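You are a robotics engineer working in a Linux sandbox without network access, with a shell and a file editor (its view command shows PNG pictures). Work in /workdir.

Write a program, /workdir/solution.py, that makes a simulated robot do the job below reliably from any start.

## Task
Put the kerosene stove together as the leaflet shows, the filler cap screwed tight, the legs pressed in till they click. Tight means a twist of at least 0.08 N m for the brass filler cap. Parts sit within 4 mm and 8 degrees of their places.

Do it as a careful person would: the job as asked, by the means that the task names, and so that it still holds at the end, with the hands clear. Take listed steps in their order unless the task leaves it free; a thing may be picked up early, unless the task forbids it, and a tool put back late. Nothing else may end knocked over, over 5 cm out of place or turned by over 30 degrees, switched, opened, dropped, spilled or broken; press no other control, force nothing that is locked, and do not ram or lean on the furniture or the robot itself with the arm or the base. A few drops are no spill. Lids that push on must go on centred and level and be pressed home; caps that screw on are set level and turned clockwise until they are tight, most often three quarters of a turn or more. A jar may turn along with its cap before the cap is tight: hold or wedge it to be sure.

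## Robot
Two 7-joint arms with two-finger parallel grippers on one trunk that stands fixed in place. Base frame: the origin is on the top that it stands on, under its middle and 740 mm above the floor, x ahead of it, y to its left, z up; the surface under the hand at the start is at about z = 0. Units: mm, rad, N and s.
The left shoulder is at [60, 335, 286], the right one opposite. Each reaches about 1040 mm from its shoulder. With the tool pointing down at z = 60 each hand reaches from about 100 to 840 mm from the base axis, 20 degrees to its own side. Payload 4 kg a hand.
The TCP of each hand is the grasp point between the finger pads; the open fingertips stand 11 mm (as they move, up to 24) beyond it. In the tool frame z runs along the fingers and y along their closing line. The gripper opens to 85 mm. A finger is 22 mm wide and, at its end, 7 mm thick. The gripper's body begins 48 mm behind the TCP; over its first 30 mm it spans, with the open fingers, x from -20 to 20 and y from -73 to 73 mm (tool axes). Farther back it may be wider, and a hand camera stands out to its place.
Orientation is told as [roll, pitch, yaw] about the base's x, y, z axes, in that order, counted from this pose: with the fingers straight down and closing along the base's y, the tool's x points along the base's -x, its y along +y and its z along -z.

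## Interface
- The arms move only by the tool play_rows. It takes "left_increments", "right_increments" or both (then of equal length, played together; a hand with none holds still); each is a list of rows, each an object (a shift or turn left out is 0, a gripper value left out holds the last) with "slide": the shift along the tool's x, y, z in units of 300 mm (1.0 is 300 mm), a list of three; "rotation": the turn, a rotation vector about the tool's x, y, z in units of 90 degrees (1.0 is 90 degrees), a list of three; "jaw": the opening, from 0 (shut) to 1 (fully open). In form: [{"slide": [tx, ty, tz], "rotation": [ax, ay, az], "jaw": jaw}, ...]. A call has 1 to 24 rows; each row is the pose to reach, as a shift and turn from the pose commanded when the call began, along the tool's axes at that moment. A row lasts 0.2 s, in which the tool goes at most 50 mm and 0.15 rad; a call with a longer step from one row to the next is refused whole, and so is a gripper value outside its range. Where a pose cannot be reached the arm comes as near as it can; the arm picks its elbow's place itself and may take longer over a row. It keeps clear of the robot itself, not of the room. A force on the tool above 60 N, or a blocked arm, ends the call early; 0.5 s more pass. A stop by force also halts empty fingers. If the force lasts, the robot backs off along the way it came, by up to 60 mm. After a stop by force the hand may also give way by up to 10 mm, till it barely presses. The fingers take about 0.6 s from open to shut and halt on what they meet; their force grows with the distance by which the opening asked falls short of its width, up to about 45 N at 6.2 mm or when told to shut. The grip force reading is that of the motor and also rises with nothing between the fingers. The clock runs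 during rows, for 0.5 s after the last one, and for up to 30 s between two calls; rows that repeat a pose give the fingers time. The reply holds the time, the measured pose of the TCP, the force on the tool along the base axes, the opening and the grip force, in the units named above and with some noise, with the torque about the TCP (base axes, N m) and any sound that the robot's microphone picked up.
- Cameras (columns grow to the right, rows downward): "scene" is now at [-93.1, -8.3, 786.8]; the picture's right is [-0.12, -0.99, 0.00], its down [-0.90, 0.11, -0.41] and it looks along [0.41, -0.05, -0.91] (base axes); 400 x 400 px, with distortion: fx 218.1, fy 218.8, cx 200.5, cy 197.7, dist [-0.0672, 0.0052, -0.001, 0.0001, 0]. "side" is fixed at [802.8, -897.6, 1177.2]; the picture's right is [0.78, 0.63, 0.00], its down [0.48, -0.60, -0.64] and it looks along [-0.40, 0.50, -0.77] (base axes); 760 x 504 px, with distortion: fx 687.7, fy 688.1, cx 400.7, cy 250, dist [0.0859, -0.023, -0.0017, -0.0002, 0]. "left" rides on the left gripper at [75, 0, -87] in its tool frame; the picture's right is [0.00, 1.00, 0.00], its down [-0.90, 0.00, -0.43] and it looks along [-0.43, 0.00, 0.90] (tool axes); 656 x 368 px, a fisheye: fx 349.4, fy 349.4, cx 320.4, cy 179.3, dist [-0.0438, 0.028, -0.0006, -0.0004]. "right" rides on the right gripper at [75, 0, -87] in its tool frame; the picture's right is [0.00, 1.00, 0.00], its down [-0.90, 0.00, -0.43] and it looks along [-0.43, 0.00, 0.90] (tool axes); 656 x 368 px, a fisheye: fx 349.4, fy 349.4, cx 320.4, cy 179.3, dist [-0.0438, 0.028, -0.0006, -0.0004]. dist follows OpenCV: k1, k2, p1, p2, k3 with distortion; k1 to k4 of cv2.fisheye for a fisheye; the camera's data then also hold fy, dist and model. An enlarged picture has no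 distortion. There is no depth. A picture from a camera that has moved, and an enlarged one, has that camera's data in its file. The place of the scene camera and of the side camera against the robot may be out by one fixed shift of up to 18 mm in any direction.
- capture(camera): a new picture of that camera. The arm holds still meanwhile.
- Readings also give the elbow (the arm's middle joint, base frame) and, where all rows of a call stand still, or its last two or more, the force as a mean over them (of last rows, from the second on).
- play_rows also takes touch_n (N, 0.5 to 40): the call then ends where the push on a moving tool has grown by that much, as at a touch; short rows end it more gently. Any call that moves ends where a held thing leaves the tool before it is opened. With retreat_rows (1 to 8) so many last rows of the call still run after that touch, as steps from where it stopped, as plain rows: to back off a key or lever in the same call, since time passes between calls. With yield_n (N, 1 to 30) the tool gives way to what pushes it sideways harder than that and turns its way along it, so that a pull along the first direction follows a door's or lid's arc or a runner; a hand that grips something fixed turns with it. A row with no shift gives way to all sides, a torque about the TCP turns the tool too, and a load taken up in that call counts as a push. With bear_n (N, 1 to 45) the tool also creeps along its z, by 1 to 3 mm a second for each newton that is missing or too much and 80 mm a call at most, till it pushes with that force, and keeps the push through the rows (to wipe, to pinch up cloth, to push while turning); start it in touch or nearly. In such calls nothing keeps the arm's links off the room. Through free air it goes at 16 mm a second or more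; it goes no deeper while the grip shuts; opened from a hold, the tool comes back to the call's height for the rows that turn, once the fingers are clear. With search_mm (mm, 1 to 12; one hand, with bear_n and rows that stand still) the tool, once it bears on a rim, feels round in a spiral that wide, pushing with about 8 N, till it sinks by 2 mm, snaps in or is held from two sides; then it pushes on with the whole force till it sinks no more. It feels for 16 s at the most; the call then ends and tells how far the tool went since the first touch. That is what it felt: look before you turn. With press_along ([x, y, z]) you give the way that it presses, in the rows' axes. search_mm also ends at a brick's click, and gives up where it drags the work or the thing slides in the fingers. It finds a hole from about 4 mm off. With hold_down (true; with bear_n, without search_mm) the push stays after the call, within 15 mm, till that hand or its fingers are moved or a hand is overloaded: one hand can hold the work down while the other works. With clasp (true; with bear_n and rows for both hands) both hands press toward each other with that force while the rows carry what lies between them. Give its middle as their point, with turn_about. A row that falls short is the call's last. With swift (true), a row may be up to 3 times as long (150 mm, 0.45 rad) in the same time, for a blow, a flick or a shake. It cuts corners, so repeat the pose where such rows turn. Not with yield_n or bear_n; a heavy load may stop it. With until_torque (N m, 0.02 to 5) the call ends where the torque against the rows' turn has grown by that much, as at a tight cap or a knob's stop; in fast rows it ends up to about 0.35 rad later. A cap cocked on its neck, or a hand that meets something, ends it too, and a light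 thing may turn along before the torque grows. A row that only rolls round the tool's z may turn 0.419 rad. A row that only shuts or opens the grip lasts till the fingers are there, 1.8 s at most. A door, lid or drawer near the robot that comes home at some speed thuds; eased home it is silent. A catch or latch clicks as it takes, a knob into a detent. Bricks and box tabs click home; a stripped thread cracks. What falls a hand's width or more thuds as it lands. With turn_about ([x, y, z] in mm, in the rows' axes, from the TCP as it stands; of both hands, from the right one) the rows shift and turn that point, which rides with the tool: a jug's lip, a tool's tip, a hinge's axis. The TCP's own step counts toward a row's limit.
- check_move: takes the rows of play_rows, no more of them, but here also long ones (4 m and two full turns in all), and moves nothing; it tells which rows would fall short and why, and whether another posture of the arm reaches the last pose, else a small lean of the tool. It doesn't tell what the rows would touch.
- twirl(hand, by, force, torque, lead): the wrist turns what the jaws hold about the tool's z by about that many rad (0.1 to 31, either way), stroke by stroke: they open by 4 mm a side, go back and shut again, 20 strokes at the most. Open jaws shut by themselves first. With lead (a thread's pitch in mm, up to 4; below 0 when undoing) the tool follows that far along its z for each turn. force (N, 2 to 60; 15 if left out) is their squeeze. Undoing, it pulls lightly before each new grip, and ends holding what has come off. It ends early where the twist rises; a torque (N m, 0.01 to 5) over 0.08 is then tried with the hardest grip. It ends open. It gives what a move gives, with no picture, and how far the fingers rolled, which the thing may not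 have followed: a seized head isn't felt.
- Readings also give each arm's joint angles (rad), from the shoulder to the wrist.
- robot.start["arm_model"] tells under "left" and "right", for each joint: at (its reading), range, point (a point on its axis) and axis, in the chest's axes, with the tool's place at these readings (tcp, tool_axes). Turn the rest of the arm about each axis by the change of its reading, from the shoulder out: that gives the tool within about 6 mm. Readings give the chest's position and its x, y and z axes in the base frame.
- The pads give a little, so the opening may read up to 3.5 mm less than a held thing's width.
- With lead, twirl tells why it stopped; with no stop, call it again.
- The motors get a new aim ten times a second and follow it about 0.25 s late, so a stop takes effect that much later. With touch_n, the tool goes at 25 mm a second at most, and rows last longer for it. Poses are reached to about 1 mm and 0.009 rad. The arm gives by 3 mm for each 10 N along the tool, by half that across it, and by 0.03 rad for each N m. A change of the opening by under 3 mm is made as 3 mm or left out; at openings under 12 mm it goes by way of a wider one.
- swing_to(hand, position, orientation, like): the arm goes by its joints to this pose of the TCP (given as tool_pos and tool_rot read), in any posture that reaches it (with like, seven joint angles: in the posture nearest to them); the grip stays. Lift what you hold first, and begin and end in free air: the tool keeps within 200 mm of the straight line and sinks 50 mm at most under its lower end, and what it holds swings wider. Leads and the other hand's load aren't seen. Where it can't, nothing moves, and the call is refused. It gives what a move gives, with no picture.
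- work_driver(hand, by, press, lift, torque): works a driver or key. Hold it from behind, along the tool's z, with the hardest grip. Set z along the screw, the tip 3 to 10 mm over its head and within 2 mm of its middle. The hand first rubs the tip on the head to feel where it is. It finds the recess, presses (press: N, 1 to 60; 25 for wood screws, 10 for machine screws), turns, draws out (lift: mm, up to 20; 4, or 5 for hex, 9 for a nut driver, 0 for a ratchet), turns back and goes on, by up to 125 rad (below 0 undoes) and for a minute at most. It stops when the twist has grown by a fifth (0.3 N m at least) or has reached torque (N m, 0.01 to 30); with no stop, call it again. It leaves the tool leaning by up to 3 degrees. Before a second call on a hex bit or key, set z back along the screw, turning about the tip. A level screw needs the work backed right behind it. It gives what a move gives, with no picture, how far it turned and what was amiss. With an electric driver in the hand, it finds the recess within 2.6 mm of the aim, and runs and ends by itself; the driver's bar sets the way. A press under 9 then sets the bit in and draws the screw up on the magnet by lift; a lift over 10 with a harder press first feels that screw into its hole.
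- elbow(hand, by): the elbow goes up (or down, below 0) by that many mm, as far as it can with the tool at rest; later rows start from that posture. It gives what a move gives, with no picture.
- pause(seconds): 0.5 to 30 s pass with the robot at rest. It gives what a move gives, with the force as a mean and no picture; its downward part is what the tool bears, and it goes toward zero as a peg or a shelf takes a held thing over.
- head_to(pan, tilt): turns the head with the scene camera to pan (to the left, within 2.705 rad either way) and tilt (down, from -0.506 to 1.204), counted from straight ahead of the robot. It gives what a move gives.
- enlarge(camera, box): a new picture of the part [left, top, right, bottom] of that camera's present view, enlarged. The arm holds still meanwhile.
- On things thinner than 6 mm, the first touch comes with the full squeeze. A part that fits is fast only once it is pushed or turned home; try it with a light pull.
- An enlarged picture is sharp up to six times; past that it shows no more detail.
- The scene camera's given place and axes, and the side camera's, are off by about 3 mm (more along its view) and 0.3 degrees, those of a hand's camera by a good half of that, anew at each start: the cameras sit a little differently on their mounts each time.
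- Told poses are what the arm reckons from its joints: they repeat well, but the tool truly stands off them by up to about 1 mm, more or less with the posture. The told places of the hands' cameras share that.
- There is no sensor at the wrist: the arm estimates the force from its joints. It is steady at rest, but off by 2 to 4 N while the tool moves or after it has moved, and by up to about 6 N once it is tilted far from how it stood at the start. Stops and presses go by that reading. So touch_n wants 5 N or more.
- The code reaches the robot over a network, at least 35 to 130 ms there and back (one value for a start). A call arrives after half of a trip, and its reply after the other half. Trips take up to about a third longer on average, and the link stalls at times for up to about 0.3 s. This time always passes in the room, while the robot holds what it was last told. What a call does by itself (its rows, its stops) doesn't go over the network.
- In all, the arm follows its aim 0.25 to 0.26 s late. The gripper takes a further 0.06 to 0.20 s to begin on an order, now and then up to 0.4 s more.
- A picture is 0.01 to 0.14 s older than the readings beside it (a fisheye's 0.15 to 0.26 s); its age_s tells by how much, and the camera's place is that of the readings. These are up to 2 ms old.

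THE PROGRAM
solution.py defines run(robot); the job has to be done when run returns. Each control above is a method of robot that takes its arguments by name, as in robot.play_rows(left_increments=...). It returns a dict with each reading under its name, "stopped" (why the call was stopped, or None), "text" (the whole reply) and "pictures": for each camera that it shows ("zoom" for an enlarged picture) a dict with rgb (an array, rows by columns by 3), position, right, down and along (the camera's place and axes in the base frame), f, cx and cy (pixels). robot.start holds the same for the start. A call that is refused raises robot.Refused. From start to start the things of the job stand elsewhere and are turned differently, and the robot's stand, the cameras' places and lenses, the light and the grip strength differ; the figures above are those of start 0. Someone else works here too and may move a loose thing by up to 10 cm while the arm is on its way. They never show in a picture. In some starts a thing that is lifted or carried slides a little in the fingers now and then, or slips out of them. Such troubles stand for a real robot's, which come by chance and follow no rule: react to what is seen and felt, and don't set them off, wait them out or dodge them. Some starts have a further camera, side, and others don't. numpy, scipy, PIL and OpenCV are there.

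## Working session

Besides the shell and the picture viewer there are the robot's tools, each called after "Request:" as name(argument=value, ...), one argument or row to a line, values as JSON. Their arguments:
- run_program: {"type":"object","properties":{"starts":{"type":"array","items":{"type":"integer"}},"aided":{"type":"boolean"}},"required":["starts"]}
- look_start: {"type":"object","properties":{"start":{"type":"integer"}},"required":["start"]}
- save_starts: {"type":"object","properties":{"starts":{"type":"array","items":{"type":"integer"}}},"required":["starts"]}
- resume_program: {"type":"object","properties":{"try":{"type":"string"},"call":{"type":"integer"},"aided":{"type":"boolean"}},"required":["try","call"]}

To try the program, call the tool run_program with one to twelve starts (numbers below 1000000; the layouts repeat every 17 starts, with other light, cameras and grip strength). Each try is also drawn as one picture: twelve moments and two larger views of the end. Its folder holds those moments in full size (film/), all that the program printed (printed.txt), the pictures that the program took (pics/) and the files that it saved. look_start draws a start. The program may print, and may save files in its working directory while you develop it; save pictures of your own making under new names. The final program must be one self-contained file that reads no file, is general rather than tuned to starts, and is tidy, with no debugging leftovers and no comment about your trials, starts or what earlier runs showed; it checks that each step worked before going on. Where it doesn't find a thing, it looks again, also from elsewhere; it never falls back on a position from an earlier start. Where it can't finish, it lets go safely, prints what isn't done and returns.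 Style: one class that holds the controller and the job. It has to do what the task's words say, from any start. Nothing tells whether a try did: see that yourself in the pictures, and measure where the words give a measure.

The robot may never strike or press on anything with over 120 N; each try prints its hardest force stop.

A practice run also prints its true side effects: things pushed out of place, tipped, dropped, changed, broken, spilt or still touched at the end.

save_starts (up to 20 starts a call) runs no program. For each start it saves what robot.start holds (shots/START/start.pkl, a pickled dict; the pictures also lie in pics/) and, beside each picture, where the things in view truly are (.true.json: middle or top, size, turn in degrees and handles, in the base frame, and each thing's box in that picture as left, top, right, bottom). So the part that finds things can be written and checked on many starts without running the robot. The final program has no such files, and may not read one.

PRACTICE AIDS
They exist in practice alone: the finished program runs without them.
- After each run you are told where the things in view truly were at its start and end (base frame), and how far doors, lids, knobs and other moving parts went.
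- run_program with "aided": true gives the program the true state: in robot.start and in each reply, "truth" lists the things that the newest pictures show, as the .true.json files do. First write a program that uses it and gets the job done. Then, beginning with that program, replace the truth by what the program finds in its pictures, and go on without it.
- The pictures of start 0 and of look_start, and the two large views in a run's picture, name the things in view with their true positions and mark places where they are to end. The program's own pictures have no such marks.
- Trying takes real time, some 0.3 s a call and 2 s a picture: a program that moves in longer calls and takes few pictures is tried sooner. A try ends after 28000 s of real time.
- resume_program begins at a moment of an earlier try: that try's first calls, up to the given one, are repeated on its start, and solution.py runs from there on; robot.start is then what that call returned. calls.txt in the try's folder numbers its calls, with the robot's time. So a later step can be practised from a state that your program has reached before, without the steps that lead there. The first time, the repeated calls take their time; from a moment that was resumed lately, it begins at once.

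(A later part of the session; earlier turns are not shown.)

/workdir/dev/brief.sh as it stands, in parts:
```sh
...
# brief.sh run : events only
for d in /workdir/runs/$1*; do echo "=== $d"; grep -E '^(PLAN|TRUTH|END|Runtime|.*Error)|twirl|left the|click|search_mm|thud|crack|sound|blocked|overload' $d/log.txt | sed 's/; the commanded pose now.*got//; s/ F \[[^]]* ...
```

```bash
cd /workdir/runs; show(){ sed 's/; the commanded pose now.*got//; s/the force on the tool changed by as much as was asked/TOUCH/' | cut -c1-330; }; sed -n '/PLAN leg/,$p' 016_start0/log.txt | show; grep -B3 -A3 twirl 016_start[47]/log.txt | show
```

```text
PLAN leg [ 145.7  -156.55    6.  ] ('left', np.float64(0.5), 0) 0.4s
  #327 534.3 play_ l [251.5, -29.7, 204.8] [0.0, -0.004, -1.846] F [-2.0, -1.2, -1.1] w 22.0   
  #328 536.0 swing l [145.1, -156.6, 236.4] [0.0, 0.003, -2.035] F [0.5, -1.4, 0.2] w 22.0  [1.388, 0.496, -0.014, 1.431, 0.01, 1.216, -2.512] 
  view 68 left zoom 3.5
  fit leg [68] s=0.65 at [ 147.62 -157.34    5.73] moved [ 1.92 -0.79 -0.27] [0. 0. 0.]
  #331 538.6 play_ l [147.8, -157.3, 174.4] [0.0, 0.002, -2.033] F [-1.3, -0.1, 1.0] w 22.0   
  view 69 left zoom 2.7
  fit leg [68, 69] s=0.65 at [ 147.39 -157.76    4.59] moved [-0.22 -0.42 -1.14] [0. 0. 0.]
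  #334 543.7 play_ l [147.9, -157.8, 112.5] [0.0, 0.002, -2.033] F [-0.6, -0.3, 0.9] w 22.0 {'touch_n': 9}  
  #335 545.1 play_ l [147.8, -157.6, 113.5] [0.002, 0.002, -2.033] F [-0.5, -0.6, 1.5] w 12.7   
  #336 546.6 play_ l [147.4, -157.6, 158.1] [0.0, 0.002, -2.033] F [0.0, -0.7, -2.3] w 12.7   
  #337 548.4 play_ l [147.6, -157.2, 278.0] [0.0, 0.003, -2.033] F [-1.6, 0.5, -2.1] w 12.7   
  #338 553.7 swing l [356.8, -42.3, 278.2] [0.002, -0.002, -3.14] F [-1.1, 0.0, -0.3] w 12.7  [0.867, 0.424, -0.038, 1.41, 0.014, 1.307, -0.909] 
  #339 554.9 play_ l [356.0, -42.2, 190.7] [0.002, -0.002, -3.14] F [-1.7, -0.6, 0.7] w 12.7   
  #340 555.9 pause l [356.1, -42.4, 191.3] [0.002, -0.002, -3.14] F [-1.7, -0.8, 0.4] w 12.7   
  view 70 left zoom 2.8
  fit leg [70] s=0.57 at [355.47 -42.55  84.72] moved [0.13 0.07 2.32] [ 0.35 -0.09 -0.  ]
  fit None [70] s=0.67 at [292.32 -41.35  43.81] moved [ 1.83  1.08 -0.1 ] [ 0.    0.   -0.43]
  #342 557.1 play_ l [368.5, -41.8, 191.3] [0.002, -0.002, -3.14] F [-1.1, -1.9, -0.9] w 12.7   
  #343 557.9 play_ l [367.3, -41.9, 171.8] [0.002, -0.002, -3.14] F [-1.1, -1.9, -0.4] w 12.7   
  #344 558.7 play_ l [367.2, -41.8, 171.6] [0.0, -0.002, -3.14] F [-1.3, -1.9, -0.6] w 12.7   
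  #345 559.4 play_ l [368.4, -42.0, 171.4] [0.002, -0.002, -3.14] F [-1.3, -1.8, -0.4] w 12.7   
  #346 562.2 play_ l [367.9, -41.9, 160.8] [0.0, -0.002, -3.14] F [-0.8, -1.3, 0.4] w 12.7 {'touch_n': 7}  
  #347 563.1 play_ l [368.0, -42.1, 160.7] [0.0, -0.002, -3.14] F [-1.8, -0.3, 6.1] w 12.7 {'touch_n': 7}  
  #348 566.7 play_ l [369.6, -42.3, 160.5] [-0.002, 0.009, -3.138] F [-0.1, 0.1, 1.6] w 12.7 {'touch_n': 20}  stopped in row 15 (left hand): TOUCH
  #349 570.6 play_ l [368.1, -42.1, 157.0] [0.0, 0.009, -3.138] F [-4.3, 5.8, 25.2] w 12.7 {'touch_n': 40}  heard: snap
  #350 572.6 play_ l [367.7, -41.9, 157.0] [0.0, 0.009, -3.138] F [0.2, -0.9, 0.3] w 22.3   
  #351 574.6 play_ l [369.1, -41.9, 213.6] [0.0, 0.002, -3.138] F [-2.1, -0.8, -1.8] w 22.3   
RELEASED leg [368.24 -41.84  50.42] [   0.77    0.73 -179.84]
  view 71 left zoom 2.6
  fit leg [71] s=0.56 at [367.09 -41.96  52.02] moved [-1.16 -0.13  1.6 ] [-0.38  1.02  0.  ]
TRUTH [('stove leg', [368.0, -42.0, 120.0], 179.0, 0)] mine [367.66 -42.39 118.42]
CHECKPOINT 354 leg done
PLAN leg [ 125.6  -196.81    6.  ] ('left', np.float64(1.0), 0) 0.3s
  #355 577.3 play_ l [368.9, -42.0, 212.6] [-0.002, 0.0, -3.138] F [-2.1, -0.8, -1.3] w 22.3   
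  #356 578.1 play_ l [369.0, -41.9, 243.4] [0.0, 0.002, -3.138] F [-1.6, 0.0, 0.1] w 22.3   
  #357 582.2 swing l [125.3, -197.2, 242.4] [0.0, 0.0, -2.557] F [-1.8, -1.0, 0.4] w 22.3  [1.445, 0.576, 0.0, 1.274, 0.0, 1.292, -2.028] 
  view 72 left zoom 3.5
  fit leg [72] s=0.59 at [ 127.44 -196.64    5.46] moved [ 1.84  0.17 -0.54] [0. 0. 0.]
  #360 584.8 play_ l [128.1, -195.8, 173.4] [-0.002, 0.0, -2.557] F [-1.7, -2.2, 1.1] w 22.3   
  view 73 left zoom 2.7
  fit leg [72, 73] s=0.46 at [ 127.27 -196.89    5.36] moved [-0.17 -0.25 -0.1 ] [0. 0. 0.]
  #363 586.9 play_ l [126.8, -197.1, 174.2] [0.0, 0.0, -2.559] F [-1.4, -2.1, 0.2] w 22.3   
  #364 590.6 play_ l [126.8, -196.7, 113.9] [-0.002, 0.0, -2.559] F [0.0, -0.7, 1.1] w 22.3 {'touch_n': 9}  
  #365 592.0 play_ l [126.8, -196.8, 114.0] [-0.002, 0.0, -2.559] F [0.0, -0.9, 1.2] w 12.7   
  #366 593.5 play_ l [126.6, -197.0, 159.4] [-0.002, 0.0, -2.559] F [-0.9, -0.7, 0.1] w 7.1   
Traceback (most recent call last):
  File "solution.py", line 1394, in run
    b.assemble()
    ~~~~~~~~~~^^
  File "solution.py", line 1315, in assemble
    legs = [self.install("leg", [tank], tank.pose @ frame(seat), 10) for seat in LEG_SEATS]
            ~~~~~~~~~~~~^^^^^^^^^^^^^^^^^^^^^^^^^^^^^^^^^^^^^^^^^^^^
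  File "solution.py", line 1277, in install
    part, plan = self.fetch(kind, seat)
                 ~~~~~~~~~~^^^^^^^^^^^^
  File "solution.py", line 1272, in fetch
    self.pick(plan.hand, part, plan.grip)
    ~~~~~~~~~^^^^^^^^^^^^^^^^^^^^^^^^^^^^
  File "solution.py", line 1192, in pick
    raise RuntimeError(f"the {part.kind} is not in the hand")
RuntimeError: the leg is not in the hand

END cpu 85.784036959
016_start4/log.txt-  #123 238.6 play_ r [205.4, 97.5, 105.9] [0.0, 0.005, 0.522] F [-0.7, 0.4, 0.7] w 38.8   
016_start4/log.txt-  #124 239.4 play_ r [204.3, 97.9, 104.6] [0.0, 0.005, 0.522] F [-0.9, 0.3, 1.3] w 38.8   
016_start4/log.txt-  #125 241.2 play_ r [204.5, 97.9, 84.0] [0.0, 0.005, 0.522] F [-0.5, 0.4, -1.1] w 38.8 {'touch_n': 9}  
016_start4/log.txt:  #126 324.2 twirl r [208.9, 99.3, 98.9] [0.002, -0.014, -1.541] F [-0.7, -0.9, -2.8] w 0.0 {'by': 16.0, 'force': 20, 'torque': 0.14, 'lead': 3.0}  fingers rolled: 12.409 | strokes: 5 | stopped: the grip shut on nothing
016_start4/log.txt-  #127 325.4 play_ r [208.7, 99.7, 127.2] [0.001, -0.012, -1.541] F [-1.5, 1.0, -1.9] w 0.0   
016_start4/log.txt-PLAN wick [274.34 281.96   4.  ] ('right', np.float64(10.3), 0) 4.4s
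016_start4/log.txt-  #128 332.8 swing l [59.6, 674.8, 390.8] [0.002, -0.005, -0.787] F [0.0, -0.6, 0.7] w 38.8  [-1.45, 0.072, 0.143, 1.517, -0.014, 1.557, -0.761] 
--
016_start7/log.txt-  view 34 right zoom 1.9
016_start7/log.txt-  fit cap [33, 34] s=0.57 at [205.47 -43.51  54.41] moved [-0.16 -0.01 -0.98] [0. 0. 0.]
016_start7/log.txt-  #95 183.2 play_ r [205.3, -43.7, 83.5] [-0.005, 0.007, 2.875] F [0.1, 1.5, -0.5] w 38.9 {'touch_n': 9}  
016_start7/log.txt:  #96 254.7 twirl r [203.9, -44.4, 77.6] [0.009, 0.005, -2.536] F [-0.9, 0.3, 0.0] w 0.0 {'by': 16.0, 'force': 20, 'torque': 0.14, 'lead': 3.0}  fingers rolled: 11.694 | strokes: 5 | stopped: the grip shut on nothing
016_start7/log.txt-  #97 255.5 play_ r [204.1, -44.5, 95.1] [0.009, 0.007, -2.536] F [0.9, 1.6, -1.8] w 0.0   stopped in row 2 (right hand): the held thing left the tool; the commanded pose is now the measured one
016_start7/log.txt-PLAN wick [346.34 116.99   4.  ] ('right', np.float64(10.2), 0) 5.5s
016_start7/log.txt-  #98 263.8 swing l [189.7, 560.5, 390.4] [0.002, -0.005, -0.782] F [-0.7, 0.4, 0.5] w 85.2  [-1.025, -0.12, 0.037, 1.703, 0.0, 1.559, -1.299] 
```

```bash
cd /workdir/dev && wc -l src/*.py t_*.py && cat src/a_geometry.py
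```

```text
  317 src/a_geometry.py
  158 src/b_vision.py
  185 src/b_vision2.py
   76 src/c_arm.py
   36 src/d_grips.py
  351 src/e_class.py
  195 src/f_parts.py
   10 t_a.py
   26 t_b.py
   68 t_dbg.py
    2 t_state.py
   25 t_survey.py
 1449 total
"""Put the kerosene stove together as its leaflet shows.

The parts are found by fitting models of their shapes to the pictures of the hand cameras.
Grasps and paths are planned against the same models.  Units are mm, rad and N.
"""
from functools import lru_cache
from types import SimpleNamespace as Record

import cv2
import numpy as np
from scipy.ndimage import map_coordinates
from scipy.spatial.transform import Rotation

X, Y, Z = np.eye(3)
DOWN = np.diag([-1.0, 1.0, -1.0])
HANDS = ("left", "right")
DEG = np.pi / 180
SURE = 0.2  # the merit from which a thing counts as found
FINEST = 0.22  # mm to a pixel; the models are no truer than that


# ---------------------------------------------------------------- poses

def turn(axis, angle):
    """The rotation about an axis by an angle, or one for each of many angles."""
    angle = np.asarray(angle, float)
    matrices = Rotation.from_rotvec(angle.reshape(-1, 1) * axis).as_matrix()
    return matrices.reshape(angle.shape + (3, 3))


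def frame(position=(0, 0, 0), rotation=np.eye(3)):
    """A pose as a 4 x 4 matrix, or a stack of them."""
    position, rotation = np.asarray(position, float), np.asarray(rotation, float)
    pose = np.zeros(np.broadcast_shapes(position.shape[:-1], rotation.shape[:-2]) + (4, 4))
    pose[..., :3, :3], pose[..., :3, 3], pose[..., 3, 3] = rotation, position, 1
    return pose


def inverse(pose):
    return np.linalg.inv(pose)


def carried(pose, points):
    """Points of a pose's frame, told in the frame around it."""
    points = np.asarray(points, float)
    if points.ndim == 1:
        return pose[..., :3, :3] @ points + pose[..., :3, 3]
    return points @ np.swapaxes(pose[..., :3, :3], -1, -2) + pose[..., None, :3, 3]


def shifted(pose, shift):
    return frame(shift) @ pose


def twisted(pose, twist, pivot):
    """A pose shifted by twist[:3] and turned about the pivot by the vector twist[3:]."""
    rotation = Rotation.from_rotvec(twist[..., 3:]).as_matrix()
    return frame(pivot + twist[..., :3] - rotation @ pivot, rotation) @ pose


def angle_between(a, b):
    return np.arccos(np.clip(np.dot(a, b) / np.linalg.norm(a) / np.linalg.norm(b), -1, 1))


def polar(radius, angle, z=0.0):
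    return np.array([radius * np.cos(angle), radius * np.sin(angle), z])


# ---------------------------------------------------------------- shapes

def solid(polygon, half=None, at=(0, 0, 0), yaw=0.0, cut=False, sharp=True):
    """A polygon in (x, z), turned about z or, with half, drawn out that far each way along y.

    A cut is taken out of the solids before it.  Only sharp solids have edges worth fitting.
    """
    polygon = np.array(polygon, float)
    outlines = [polygon] if half else [polygon, polygon * (-1, 1)]
    low, high = np.vstack(outlines).min(0), np.vstack(outlines).max(0)
    cell = max(0.2, (high - low).max() / 400)
    origin = low - 12
    columns, rows = np.ceil((high + 12 - origin) / cell).astype(int)
    mask = np.zeros((rows, columns), np.uint8)
    for outline in outlines:
        cv2.fillPoly(mask, [np.round((outline - origin) / cell * 16).astype(np.int32)], 1, shift=4)
    field = cell * (cv2.distanceTransform(1 - mask, cv2.DIST_L2, 5)
                    - np.maximum(cv2.distanceTransform(mask, cv2.DIST_L2, 5) - 1, 0))
    depth = half or high[0]
    pose = frame(at, turn(Z, yaw))
    corners = [(x, y, z) for x in (low[0], high[0]) for y in (-depth, depth) for z in (low[1], high[1])]
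    return Record(polygon=polygon, half=half, pose=pose, back=inverse(pose), cut=cut, sharp=sharp,
                  field=field, origin=origin, cell=cell, corners=carried(pose, corners))


def box(x, y, z, **more):
    return solid([(x[0], z[0]), (x[1], z[0]), (x[1], z[1]), (x[0], z[1])], half=y, **more)


def tube(inner, outer, bottom, top, **more):
    return solid([(inner, bottom), (outer, bottom), (outer, top), (inner, top)], **more)


def solid_distance(part, points):
    x, y, z = np.moveaxis(carried(part.back, points), -1, 0)
    u = ((x if part.half else np.hypot(x, y)) - part.origin[0]) / part.cell
    v = (z - part.origin[1]) / part.cell
    column = np.clip(u + 0.5, 0, part.field.shape[1] - 1).astype(int)
    row = np.clip(v + 0.5, 0, part.field.shape[0] - 1).astype(int)
    beyond = np.maximum(np.hypot(u - column, v - row) - 1, 0) * part.cell
    flat = part.field[row, column] + beyond
    if not part.half:
        return flat
    side = np.abs(y) - part.half
    return np.where((flat > 0) & (side > 0), np.hypot(flat, side), np.maximum(flat, side))


def distance(model, points):
    """How far points of a model's frame lie outside it; below zero inside."""
    result = np.full(len(points), np.inf)
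    for part in model.solids:
        found = solid_distance(part, points)
        result = np.maximum(result, -found) if part.cut else np.minimum(result, found)
    return result


def skin(model, spacing):
    """For each solid of a model, points about that far apart on its surface."""
    patches = []
    for part in model.solids:
        if part.cut:
            continue
        lines = []
        for a, b in zip(part.polygon, np.roll(part.polygon, -1, 0)):
            for x, z in np.linspace(a, b, int(np.linalg.norm(b - a) / spacing) + 1, endpoint=False):
                if part.half:
                    across = np.linspace(-part.half, part.half, int(2 * part.half / spacing) + 2)
                    line = [(x, y, z) for y in across]
                else:
                    around = np.linspace(0, 2 * np.pi, int(2 * np.pi * x / spacing) + 4, endpoint=False)
                    line = [polar(x, angle, z) for angle in around]
                lines += line
        patches.append(carried(part.pose, lines))
    return patches


def shape(solids, colours=(), fold=0):
    """A model made of solids.  fold tells how often it repeats in a turn about z; 0 is round."""
    corners = np.vstack([part.corners for part in solids if not part.cut])
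    low, high = corners.min(0), corners.max(0)
    model = Record(solids=solids, colours=colours, fold=fold, low=low, high=high,
                   centre=(low + high) / 2, size=(high - low).max())
    model.patches = skin(model, max(4.0, model.size / 20))
    model.skin = np.vstack(model.patches)
    if colours:
        rim = 4 + model.size / 20
        points = np.random.default_rng(0).uniform(low - 2 * rim, high + 2 * rim, (20000, 3))
        away = distance(model, points)
        model.core = points[away < 0][:60]
        model.halo = points[(away > rim) & (away < 2 * rim) & (points[:, 2] > 0)][:60]
    return model


def joined(members, colours=(), fold=1):
    """One model for several, each given with its pose."""
    solids = [Record(**{**vars(part), "pose": pose @ part.pose, "back": inverse(pose @ part.pose),
                        "corners": carried(pose, part.corners)})
              for model, pose in members for part in model.solids]
    return shape(solids, colours, fold)


def sole(model):
    """Points on the underside of a model."""
    points = model.skin[model.skin[:, 2] < 1.6]
    return points[::len(points) // 40 + 1]


def outline(model, eye, spacing):
    """Points on the edges and contours of a model as seen from the eye, and their directions."""
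    points, directions = [], []
    for part in model.solids:
        if not part.sharp:
            continue
        lines, arcs = [], []
        ex, ey, ez = carried(part.back, eye)
        for (x0, z0), (x1, z1) in zip(part.polygon, np.roll(part.polygon, -1, 0)):
            if part.half:
                h = part.half
                lines += [((x0, -h, z0), (x0, h, z0)), ((x0, h, z0), (x1, h, z1)), ((x0, -h, z0), (x1, -h, z1))]
                continue
            if x0 > 0:
                count = int(np.clip(2 * np.pi * x0 / spacing, 16, 72))
                angle = np.linspace(0, 2 * np.pi, count, endpoint=False)
                c, s = np.cos(angle), np.sin(angle)
                arcs.append((np.stack([x0 * c, x0 * s, z0 + 0 * c], 1), np.stack([-s, c, 0 * c], 1)))
            if abs(z1 - z0) > 3 and x0 > 0:
                cosine = (x0 + (x1 - x0) * (ez - z0) / (z1 - z0)) / (np.hypot(ex, ey) + 1e-6)
                for sign in (1, -1) if abs(cosine) < 1 else ():
                    angle = np.arctan2(ey, ex) + sign * np.arccos(cosine)
                    lines.append((polar(x0, angle, z0), polar(x1, angle, z1)))
        for a, b in np.array(lines).reshape(-1, 2, 3):
            length = np.linalg.norm(b - a)
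            count = int(min(length / spacing + 0.5, 40))
            along = (np.arange(count)[:, None] + 1) / (count + 1)
            arcs.append((a + along * (b - a), np.tile((b - a) / length, (count, 1))))
        points += [carried(part.pose, p) for p, _ in arcs]
        directions += [d @ part.pose[:3, :3].T for _, d in arcs]
    return np.vstack(points), np.vstack(directions)


def hidden(points, eye, things):
    """Which points one of the things hides from the eye."""
    result = np.zeros(len(points), bool)
    for thing in things:
        model, back = thing.model, inverse(thing.pose)
        start = carried(back, points)
        ray = carried(back, eye) - start
        length = np.linalg.norm(ray, axis=1)
        ray = ray / length[:, None] + 1e-9
        bounds = np.stack([(model.low - start) / ray, (model.high - start) / ray])
        gone, end = np.maximum(bounds.min(0).max(1), 0.5), np.minimum(bounds.max(0).min(1), length - 25)
        active = np.flatnonzero((gone < end) & ~result)
        while len(active):
            away = distance(model, start[active] + gone[active, None] * ray[active])
            result[active[away < -0.35]] = True
            gone[active] += np.maximum(0.8 * away, 1.0)
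            active = active[(away >= -0.35) & (gone[active] < end[active])]
    return result


def gap(points, things, radius=0.0, reach=60.0):
    """The least distance from balls at the points to the things, counted up to reach."""
    radius = np.broadcast_to(radius, points.shape[:-1]).ravel()
    points, least = points.reshape(-1, 3), reach
    for thing in things:
        local = carried(inverse(thing.pose), points)
        near = np.maximum(thing.model.low - local, local - thing.model.high).max(1) - radius < least
        if near.any():
            least = min(least, (distance(thing.model, local[near]) - radius[near]).min())
    return least


# ---------------------------------------------------------------- the stove and the robot

WICK_SEATS = [polar(34, (30 + 60 * k) * DEG, 50) for k in range(6)]
LEG_SEATS = [polar(75, 120 * k * DEG, 52.5) for k in range(3)]
NECK = polar(86, np.pi, 60.5)
TRAY_FLOOR = 78.0
POCKETS = [frame(polar(70.7, (60 + 120 * k) * DEG, 6), turn(Z, (60 + 120 * k) * DEG)) for k in range(3)]

MODELS = {
    "tank": shape(
        [solid([(0, 0), (105, 0), (105, 46), (101, 50), (0, 50)], sharp=False),
         solid([(0, 74), (53.1, 74), (53.1, 86), (47.8, 86), (47.8, 78), (20.2, 78), (20.2, 84), (18.1, 86), (0, 86)]),
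         solid([(0, 50), (9.2, 50), (9.2, 59.5), (8.2, 60.5), (6.2, 60.5), (0, 60.5)], at=NECK * (1, 1, 0))]
        + [tube(4.15, 6.8, 50, 88, at=seat * (1, 1, 0)) for seat in WICK_SEATS]
        + [tube(4.15, 9, 50, 62.5, at=seat * (1, 1, 0)) for seat in LEG_SEATS],
        ("green", "pale", "dark"), fold=1),
    "leaflet": shape(
        [solid([(-97, 0), (97, 0), (38, 265)], half=210)], ("pale", "green", "dark"), fold=1),
    "ring": shape(
        [solid([(52, 0), (92, 0), (92, 14), (89, 14), (89, 6), (52, 6)])]
        + [box((-14.7, 14.7), 8, (0, 9), at=p[:3, 3], yaw=np.arctan2(p[1, 3], p[0, 3])) for p in POCKETS]
        + [box((-11.85, 11.85), 5.15, (0, 9), at=p[:3, 3], yaw=np.arctan2(p[1, 3], p[0, 3]), cut=True) for p in POCKETS]
        + [tube(0, 4.85, 0, 6, at=seat * (1, 1, 0), cut=True) for seat in LEG_SEATS],
        ("green", "pale"), fold=3),
    "wick block": shape([box((-57, 57), 37, (0, 26))], ("yellow",), fold=2),
    "leg block": shape([box((-62, 62), 17, (0, 16))], ("yellow",), fold=2),
    "wide tube": shape([tube(43, 47.1, 0, 88)], ("steel",)),
    "narrow tube": shape([tube(21, 24.1, 0, 80)], ("steel",)),
    "spreader": shape(
        [solid([(0, 0), (19, 0), (20.3, 1.5), (20.3, 6), (25, 6), (25, 9), (8, 9), (8, 23.5), (6.5, 25), (0, 25)])],
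        ("yellow",)),
    "cap": shape([solid([(0, 15), (10.5, 15), (10.5, 0), (13.25, 0), (13.25, 18), (0, 18)])], ("yellow",)),
    "rest": shape(
        [solid([(-9.8, 0), (9.8, 0), (11, 1.2), (11, 26.4), (7.4, 30), (-11, 30), (-32, 30), (-32, 25.2),
                (-11, 16.4), (-11, 1.2)], half=4.45)], ("dark",), fold=1),
    "leg": shape(
        [solid([(0, 0), (2.8, 0), (3.8, 1.5), (3.8, 10), (9, 10), (9, 17), (6.5, 17), (6.5, 124), (3.8, 124),
                (3.8, 131), (2, 136), (0, 136)])], ("dark",)),
    "wick": shape([solid([(0, 0), (3, 0), (3.9, 1.5), (3.9, 56.5), (3, 58), (0, 58)])], ("pale",)),
}

# The wicks and the legs come standing in wooden blocks; each such stand is looked for as a whole.
STANDS = {"wick": ("wick block", [(x, y, 4) for x in (-40, 0, 40) for y in (-20, 20)]),
          "leg": ("leg block", [(x, 0, 6) for x in (-45, 0, 45)])}
for pin, (block, holes) in STANDS.items():
    MODELS[pin + " stand"] = joined([(MODELS[block], frame())] + [(MODELS[pin], frame(hole)) for hole in holes],
                                    MODELS[block].colours + MODELS[pin].colours, fold=2)

MAST = Record(kind="mast", pose=frame(), model=shape(
    [tube(0, 52, 0, 85), box((-115, 75), 30, (85, 125)),
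     solid([(-22, 105), (22, 105), (-128, 800), (-172, 800)], half=22)]))

LINKS = [shape([tube(0, radius, -30, length + 40)])
         for radius, length in ((50, 286), (54, 421), (50, 314), (45, 150))]


def finger_reach(opening):
    """How far the fingertips stand beyond the TCP at an opening."""
    return np.sqrt(57.0 ** 2 - ((opening - 11) / 2) ** 2) - 32.2


@lru_cache
def hand_model(opening):
    """The gripper with its camera, in the tool frame."""
    tip, inner = finger_reach(opening), opening / 2
    solids = [box((-42, 42), 21, (-100, -48), yaw=np.pi / 2), tube(0, 39, -200, -100),
              box((-56, -31), 18, (-120, -82)), box((37, 100), 15, (-125, -80)), box((30, 81), 46, (-168, -135))]
    for yaw in (np.pi / 2, -np.pi / 2):
        link = [(inner, tip - 38), (inner + 15, tip - 38), (inner + 32, tip - 46),
                (68 + inner / 7, tip - 95), (38, -100), (inner / 3 + 5, -60)]
        solids += [box((inner, inner + 7), 11, (tip - 38, tip), yaw=yaw),
                   box((inner + 7, inner + 14), 8, (tip - 38, tip - 7), yaw=yaw),
                   solid(link, half=17, yaw=yaw)]
    model = shape(solids)
    fingers = np.vstack(skin(model, 3.0))
    model.skin = np.vstack([fingers[fingers[:, 2] > tip - 40], model.skin[model.skin[:, 2] <= tip - 40]])
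    return model
```

```bash
cd /workdir/dev && cat src/b_vision.py src/b_vision2.py
```

```text
# ---------------------------------------------------------------- pictures

def project(view, points):
    """The pixels at which a view shows points of the base frame."""
    x, y, z = np.moveaxis((points - view.pose[:3, 3]) @ view.pose[:3, :3], -1, 0)
    if view.fisheye is None:
        scale = 1 / np.maximum(z, 1.0)
    else:
        radius = np.hypot(x, y) + 1e-9
        angle = np.arctan2(radius, z)
        scale = angle * np.polyval([*view.fisheye[::-1], 1], np.minimum(angle, 1.3) ** 2) / radius
    return np.stack([view.f * scale * x + view.centre[0], view.f * scale * y + view.centre[1]], -1)


def within(view, pixels, margin=3):
    return ((pixels >= margin) & (pixels < np.array(view.rgb.shape[1::-1]) - 1 - margin)).all(-1)


def lookup(image, pixels, layer=Ellipsis):
    column = np.clip(pixels[..., 0] + 0.5, 0, image.shape[-1] - 1).astype(int)
    row = np.clip(pixels[..., 1] + 0.5, 0, image.shape[-2] - 1).astype(int)
    return image[layer, row, column]


def pixel_size(view, point):
    return np.linalg.norm(point - view.pose[:3, 3]) / view.f


def tones(view):
    """The picture with its shadows lifted, so that edges count alike in light and shade."""
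    if "tones" not in view.cache:
        lifted = np.sqrt(view.rgb.astype(np.float32) + 6)
        view.cache["tones"] = lifted * (11 / np.median(lifted))
    return view.cache["tones"]


def edge_layers(view, shrink):
    """For eight directions, how clearly an edge runs across them at each pixel of the shrunk picture."""
    if shrink not in view.cache:
        image = cv2.GaussianBlur(tones(view), (0, 0), 0.7 * shrink)[::shrink, ::shrink]
        dx, dy = (cv2.Sobel(image, cv2.CV_32F, *order) / 8 for order in ((1, 0), (0, 1)))
        angles = np.arange(8, dtype=np.float32) * np.pi / 8
        slopes = np.stack([np.linalg.norm(dx * np.cos(a) + dy * np.sin(a), axis=2) for a in angles])
        clear = np.maximum(slopes - np.roll(slopes, 4, 0) - np.median(slopes), 0)
        view.cache[shrink] = clear / (clear + 0.35)
    return view.cache[shrink]


def visible_outline(view, thing, others, pixels_apart):
    """The points and directions, in the thing's frame, of those of its edges that a view shows."""
    eye = view.pose[:3, 3]
    spacing = pixels_apart * pixel_size(view, carried(thing.pose, thing.model.centre))
    points, directions = outline(thing.model, carried(inverse(thing.pose), eye), spacing)
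    placed = carried(thing.pose, points)
    shown = within(view, project(view, placed))
    shown[shown] = ~hidden(placed[shown], eye, [thing, *view.robot, *others])
    return points[shown], directions[shown]


def edge_normals(view, points, directions):
    pixels = project(view, points)
    along = project(view, points + 0.1 * directions) - pixels
    along /= np.linalg.norm(along, axis=-1, keepdims=True) + 1e-12
    return pixels, along[..., ::-1] * (1, -1)


def match_edges(view, thing, others, window):
    """Pair the thing's edges with the picture's.

    Gives the model's points, each one's miss in pixels, how that changes as the point moves,
    and how far the pairing can be trusted.
    """
    points, directions = visible_outline(view, thing, others, 5)
    points, directions = carried(thing.pose, points), directions @ thing.pose[:3, :3].T
    pixels, normals = edge_normals(view, points, directions)
    if "slopes" not in view.cache:
        image = cv2.GaussianBlur(tones(view), (0, 0), 0.9)
        slopes = np.stack([cv2.Sobel(image, cv2.CV_32F, *order) / 8 for order in ((1, 0), (0, 1))])
        view.cache["slopes"] = np.moveaxis(slopes, -1, 1), np.median(np.linalg.norm(slopes, axis=-1))
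    slopes, grain = view.cache["slopes"]
    steps = np.arange(-window - 0.5, window + 0.6, 0.25)
    probes = (pixels[:, None] + steps[:, None] * normals[:, None]).T[::-1]
    dx, dy = (np.stack([map_coordinates(c, probes, order=1, mode="nearest") for c in slope]) for slope in slopes)
    across = np.linalg.norm(dx * normals[:, 0] + dy * normals[:, 1], axis=0)
    along = np.linalg.norm(dy * normals[:, 0] - dx * normals[:, 1], axis=0)
    clear = np.maximum(across - 1.5 * along - grain, 0)
    clear = clear / (clear + 0.15)
    clear[1:-1] *= (across[1:-1] >= across[:-2]) & (across[1:-1] >= across[2:])
    clear[[0, -1]] = 0
    best = (clear * np.exp(-0.5 * (steps[:, None] / window) ** 2)).argmax(0)
    change = np.stack([((project(view, points + 0.1 * axis) - pixels) * normals).sum(1) for axis in (X, Y, Z)], 1)
    return points, steps[best], change / 0.1, clear[best, np.arange(len(best))]


def solve_robustly(slopes, misses, trust, offset, softness):
    """The step, in units of each parameter's spread, that best takes up the misses."""
    step = np.zeros(slopes.shape[1])
    for _ in range(6):
        weight = 0.3 * trust / (1 + ((misses - slopes @ step) / softness) ** 2)
        normal = slopes.T @ (weight[:, None] * slopes) + np.eye(len(step))
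        step = np.linalg.solve(normal, slopes.T @ (weight * misses) - offset)
    return step


def align(views, thing, others, freedom):
    """Move the thing, within the freedom's twists, to where its edges roughly meet those of the views."""
    random = np.random.default_rng(0)
    pivot, start = carried(thing.pose, thing.model.centre), thing.pose
    reach = np.max(np.linalg.norm(freedom[:, :3], axis=1) + np.linalg.norm(freedom[:, 3:], axis=1) * thing.model.size / 2)
    edges = [visible_outline(view, thing, others, 8) for view in views]
    best, spread = np.zeros((1, len(freedom))), 1.0
    while True:
        tries = best[random.integers(len(best), size=150 * len(freedom))]
        tries = np.vstack([best, tries + spread * random.uniform(-1, 1, tries.shape)])
        poses = twisted(start, tries @ freedom, pivot)
        score, finest = -0.01 * (tries ** 2).sum(1), True
        for view, (points, directions) in zip(views, edges):
            if len(points) < 8:
                continue
            sizes = np.array([spread * reach / 6, thing.model.size / 30]) / pixel_size(view, pivot)
            shrink = int(2 ** np.floor(np.log2(np.clip(sizes.min(), 1, 8))))
            finest &= sizes[0] < 0.4
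            keep = random.permutation(len(points))[:250]
            pixels, normals = edge_normals(view, carried(poses, points[keep]),
                                           directions[keep] @ np.swapaxes(poses[:, :3, :3], 1, 2))
            layer = np.round(np.arctan2(normals[..., 1], normals[..., 0]) * 8 / np.pi).astype(int) % 8
            found = lookup(edge_layers(view, shrink), pixels / shrink, layer) * within(view, pixels)
            score += found.mean(1) / len(views)
        order = np.argsort(-score)
        best, spread = tries[order[:8]], spread / 2
        if finest:
            thing.pose = poses[order[0]]
            return


def refine(views, thing, others, freedom):
    """Settle the thing on the edges near its own.  Gives the share of its edges that the views bear out."""
    pivot, offset = carried(thing.pose, thing.model.centre), np.zeros(len(freedom))
    for window in (3.0, 2.0, 1.5):
        points, misses, change, trust = map(np.concatenate, zip(*(match_edges(v, thing, others, window) for v in views)))
        if len(points) < 12:
            return 0.0
        slopes = np.hstack([change, np.cross(points - pivot, change)]) @ freedom.T
        step = solve_robustly(slopes, misses, trust, offset, window / 3)
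        thing.pose, offset = twisted(thing.pose, step @ freedom, pivot), offset + step
    return float(np.mean(trust * np.exp(-0.5 * (misses - slopes @ step) ** 2)))


def fit(views, thing, others, freedom):
    align(views, thing, others, freedom)
    return refine(views, thing, others, freedom)


def freedom_of(shifts=(), turns=()):
    """Twists for a fit: each shift and each turn is a vector as long as it may be large."""
    return np.array([[*v, 0, 0, 0] for v in shifts] + [[0, 0, 0, *v] for v in turns], float)


# ---------------------------------------------------------------- finding things

def ramp(value, zero, one):
    return np.clip((value - zero) / (one - zero), 0, 1)


def table_pixels(rgb):
    """Where a picture shows the pink table top."""
    red, green, blue = np.moveaxis(np.log(cv2.GaussianBlur(rgb, (0, 0), 1.0).astype(np.float32) + 4), -1, 0)
    return (red - green > 0.2) & (red - green < 0.7) & (green - blue < 0.7 * (red - green)) & (green > blue - 0.15) & (red > 4.2)


def colour_share(view, colours):
    """How much each pixel has one of the named colours, judged against the table's."""
    if "colours" not in view.cache:
        logs = np.log(cv2.GaussianBlur(view.rgb, (0, 0), 0.6).astype(np.float32) + 4)
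        table = table_pixels(view.rgb)
        reference = np.median(logs[table], axis=0) if table.mean() > 0.02 else np.log([180, 128, 118])
        red, green, blue = np.moveaxis(logs - reference, -1, 0)
        yellow, greenish = ramp(green - blue, 0.15, 0.3) * ramp(red - green, -0.6, -0.45), ramp(red - green, -0.45, -0.65)
        plain = ramp(red - green, -0.08, -0.18) * (1 - greenish) * ramp(green - blue, 0.4, 0.25)
        view.cache["colours"] = {
            "yellow": yellow, "green": greenish, "pale": plain * ramp(green, -0.7, -0.4),
            "dark": ramp(red, -0.4, -0.75) * (1 - greenish * ramp(green, -1.0, -0.6)) * ramp(green - blue, 0.5, 0.35),
            "steel": np.maximum(plain, ramp(red, -0.15, -0.35)) * (1 - yellow) * (1 - greenish)}
    return np.max([view.cache["colours"][name] for name in colours], axis=0)


def uncovered(view, things):
    """A mask of the pixels that show neither the robot nor one of the things."""
    mask = np.ones(view.rgb.shape[:2], np.uint8)
    for thing in [*view.robot, *things]:
        for patch in thing.model.patches:
            points = carried(thing.pose, patch)
            points = points[(points - view.pose[:3, 3]) @ view.pose[:3, 2] > 30]
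            if len(points) > 2:
                cv2.fillConvexPoly(mask, cv2.convexHull(np.clip(project(view, points), -4000, 4000).astype(np.int32)), 0)
    return cv2.erode(mask, np.ones((3, 3), np.uint8)).astype(np.float32)


def colour_match(model, poses, views, masks, shares, samples):
    """For each pose, how well the views show a model's colours on it and others around it."""
    score = np.zeros(len(poses))
    for points, weight in ((model.core, 1.0), (model.halo, -0.7)):
        placed, hits, seen = carried(poses, points[:samples]), 0.0, 0.2 * samples
        for view, share, mask in zip(views, shares, masks):
            pixels = project(view, placed)
            shown = within(view, pixels)
            hits, seen = hits + (lookup(share, pixels) * shown).sum(1), seen + (lookup(mask, pixels) * shown).sum(1)
        score += weight * hits / seen
    return score


def likely_poses(model, stance, views, masks, shares, area):
    """The few places and turns in an area where the colours best match a model in a stance."""
    step = max(4.0, model.size / 14)
    spots = grid(area, step)
    middles, promising = spots + Z * carried(stance, model.centre)[2], np.zeros(len(spots), bool)
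    reach = step + max(distance(model, model.centre[None])[0], 0)
    for view, share in zip(views, shares):
        pixels = project(view, middles)
        away = cv2.distanceTransform((share < 0.6).astype(np.uint8), cv2.DIST_L2, 3)
        promising |= within(view, pixels) & (lookup(away, pixels) * np.linalg.norm(middles - view.pose[:3, 3], axis=1) / view.f < reach)
    fold = model.fold if abs(stance[2, 2]) > 0.99 else 1
    yaws = np.arange(0, 2 * np.pi / fold, 15 * DEG) if fold else np.zeros(1)
    centred = shifted(stance, -carried(stance, model.centre) * (1, 1, 0))
    poses = (frame(spots[promising, None], turn(Z, yaws)) @ centred).reshape(-1, 4, 4)
    poses = poses[(outside(area, carried(poses, model.core[:10])) < 10).all(1)]
    for samples, keep in ((10, 2000), (60, None)):
        score = colour_match(model, poses, views, masks, shares, samples)
        order = np.argsort(-score)[:keep]
        poses, score = poses[order], score[order]
    found = []
    while len(found) < 5 and len(score) and score[0] > 0.2:
        found.append(poses[0])
        centres = carried(poses, model.centre)
        alike = (poses[:, :3, :3] * poses[0, :3, :3]).sum((1, 2)) > 1 + 2 * np.cos(25 * DEG)
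        apart = (np.linalg.norm(centres - centres[0], axis=1) > min(model.size / 2, 3 * step)) | ~alike
        poses, score = poses[apart], score[apart]
    return found


def outside(area, points):
    """How far points lie outside a convex area whose corners run anticlockwise; below zero inside."""
    sides = np.roll(area, -1, 0) - area
    normals = sides[:, ::-1] * (1, -1) / np.linalg.norm(sides, axis=1, keepdims=True)
    return (points[..., :2] @ normals.T - (area * normals).sum(1)).max(-1)


def grid(area, step):
    """Points that far apart all over an area of the table."""
    (left, front), (right, back) = area.min(0), area.max(0)
    spots = np.stack(np.meshgrid(np.arange(left, right, step), np.arange(front, back, step), 0.0), -1).reshape(-1, 3)
    return spots[outside(area, spots) < 0]


def square(middle, half):
    return middle[:2] + half * np.array([(-1, -1), (1, -1), (1, 1), (-1, 1)])


def clarity(view, points, things):
    """How well a view shows each of the points, from 0 to 1."""
    eye = view.pose[:3, 3]
    shown = within(view, project(view, points), 15)
    shown[shown] = ~hidden(points[shown], eye, [*view.robot, *things])
    covered = np.array([gap(point, things, reach=1) < 0 for point in points])
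    return np.maximum(shown * ramp(np.linalg.norm(points - eye, axis=1), 800, 550), covered)


def on_table(thing, shift, yaw):
    """The freedom of a thing that rests on a level surface."""
    round_from_above = thing.model.fold == 0 and abs(thing.pose[2, 2]) > 0.99
    return freedom_of([shift * X, shift * Y], [] if round_from_above else [yaw * Z])


def table_outline(picture):
    """The corners of the table top, from a picture of the scene camera."""
    mask = cv2.morphologyEx(table_pixels(picture["rgb"]).astype(np.uint8), cv2.MORPH_OPEN, np.ones((5, 5), np.uint8))
    _, labels, stats, _ = cv2.connectedComponentsWithStats(mask)
    sizes = stats[:, cv2.CC_STAT_AREA] * (np.arange(len(stats)) > 0)
    pixels = np.argwhere((sizes > 0.1 * sizes.max())[labels])[:, None, ::-1].astype(float)
    lens = np.array([[picture["f"], 0, picture["cx"]], [0, picture.get("fy", picture["f"]), picture["cy"]], [0, 0, 1]])
    slopes = cv2.undistortPoints(pixels, lens, picture.get("dist"))[:, 0]
    rays = slopes @ np.stack([picture["right"], picture["down"]]) + picture["along"]
    rays = rays[rays[:, 2] < -0.3]
    points = picture["position"] - rays * picture["position"][2] / rays[:, 2:]
    corners = cv2.boxPoints(cv2.minAreaRect(points[:, :2].astype(np.float32)))
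    return cv2.convexHull(corners, clockwise=False)[:, 0].astype(float)


def camera_pose(picture):
    axes = np.stack([picture["right"], picture["down"], picture["along"]], 1)
    return frame(picture["position"], Rotation.from_matrix(axes).as_matrix())


def search(kind, views, known, area, stances=(np.eye(4),), guesses=()):
    """Things of a kind that the views may show in an area, the likeliest first, each with its merit."""
    model, found = MODELS[kind], []
    masks = [uncovered(view, known) for view in views]
    shares = [colour_share(view, model.colours) * mask for view, mask in zip(views, masks)]
    poses = [guess.pose for guess in guesses]
    for stance in stances:
        poses += likely_poses(model, stance, views, masks, shares, area)
    for pose in poses:
        thing = Record(kind=kind, model=model, pose=pose, fitted=False)
        shown = np.array([core_shown(view, mask, thing) for view, mask in zip(views, masks)])
        showing, thing.shown = [view for view, row in zip(views, shown) if row.mean() > 0.25], shown.any(0).mean()
        if thing.shown > 0.5 and showing:
            freedom = np.vstack([on_table(thing, max(4, model.size / 10), 12 * DEG), freedom_of([3 * Z])])
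            support = fit(showing, thing, known, freedom)
            thing.merit = support * colour_match(model, thing.pose[None], views, masks, shares, 60)[0]
            thing.pose = shifted(thing.pose, Z * (pose[2, 3] - thing.pose[2, 3]))
            if gap(carried(thing.pose, model.core), [MAST, *known]) > -2:
                found.append(thing)
    return sorted(found, key=lambda thing: -thing.merit)


def core_shown(view, mask, thing):
    pixels = project(view, carried(thing.pose, thing.model.core))
    return within(view, pixels) * lookup(mask, pixels)


def hand_eye(sights, others, pose):
    """The pose of a thing and the camera's shift on its mount that agree best with several views.

    Each sight is a view and the thing as fitted to that view alone.
    """
    own = freedom_of([10 * X, 10 * Y, 0.6 * Z], [0.002 * X, 0.002 * Y, 0.1 * Z])
    mount = freedom_of([2 * X, 2 * Y, 3 * Z], [0.003 * X, 0.003 * Y, 0.003 * Z])
    equations = []
    for view, seen in sights:
        points, misses, change, trust = match_edges(view, seen, others, 2.0)
        points_now = carried(pose @ inverse(seen.pose), points)
        misses = misses + ((points - points_now) * change).sum(1)
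        eye, axes = view.pose[:3, 3], view.pose[:3, :3]
        slopes = np.hstack([np.hstack([change, np.cross(points - pose[:3, 3], change)]) @ own.T,
                            -np.hstack([change @ axes, np.cross(points - eye, change) @ axes]) @ mount.T])
        equations.append((slopes, misses, trust))
    slopes, misses, trust = map(np.concatenate, zip(*equations))
    step = np.zeros(12)
    for softness in (30.0, 3.0, 0.7):
        step += solve_robustly(slopes, misses - slopes @ step, trust, step, softness)
    return twisted(pose, step[:6] @ own, pose[:3, 3]), twisted(np.eye(4), step[6:] @ mount, np.zeros(3))
```

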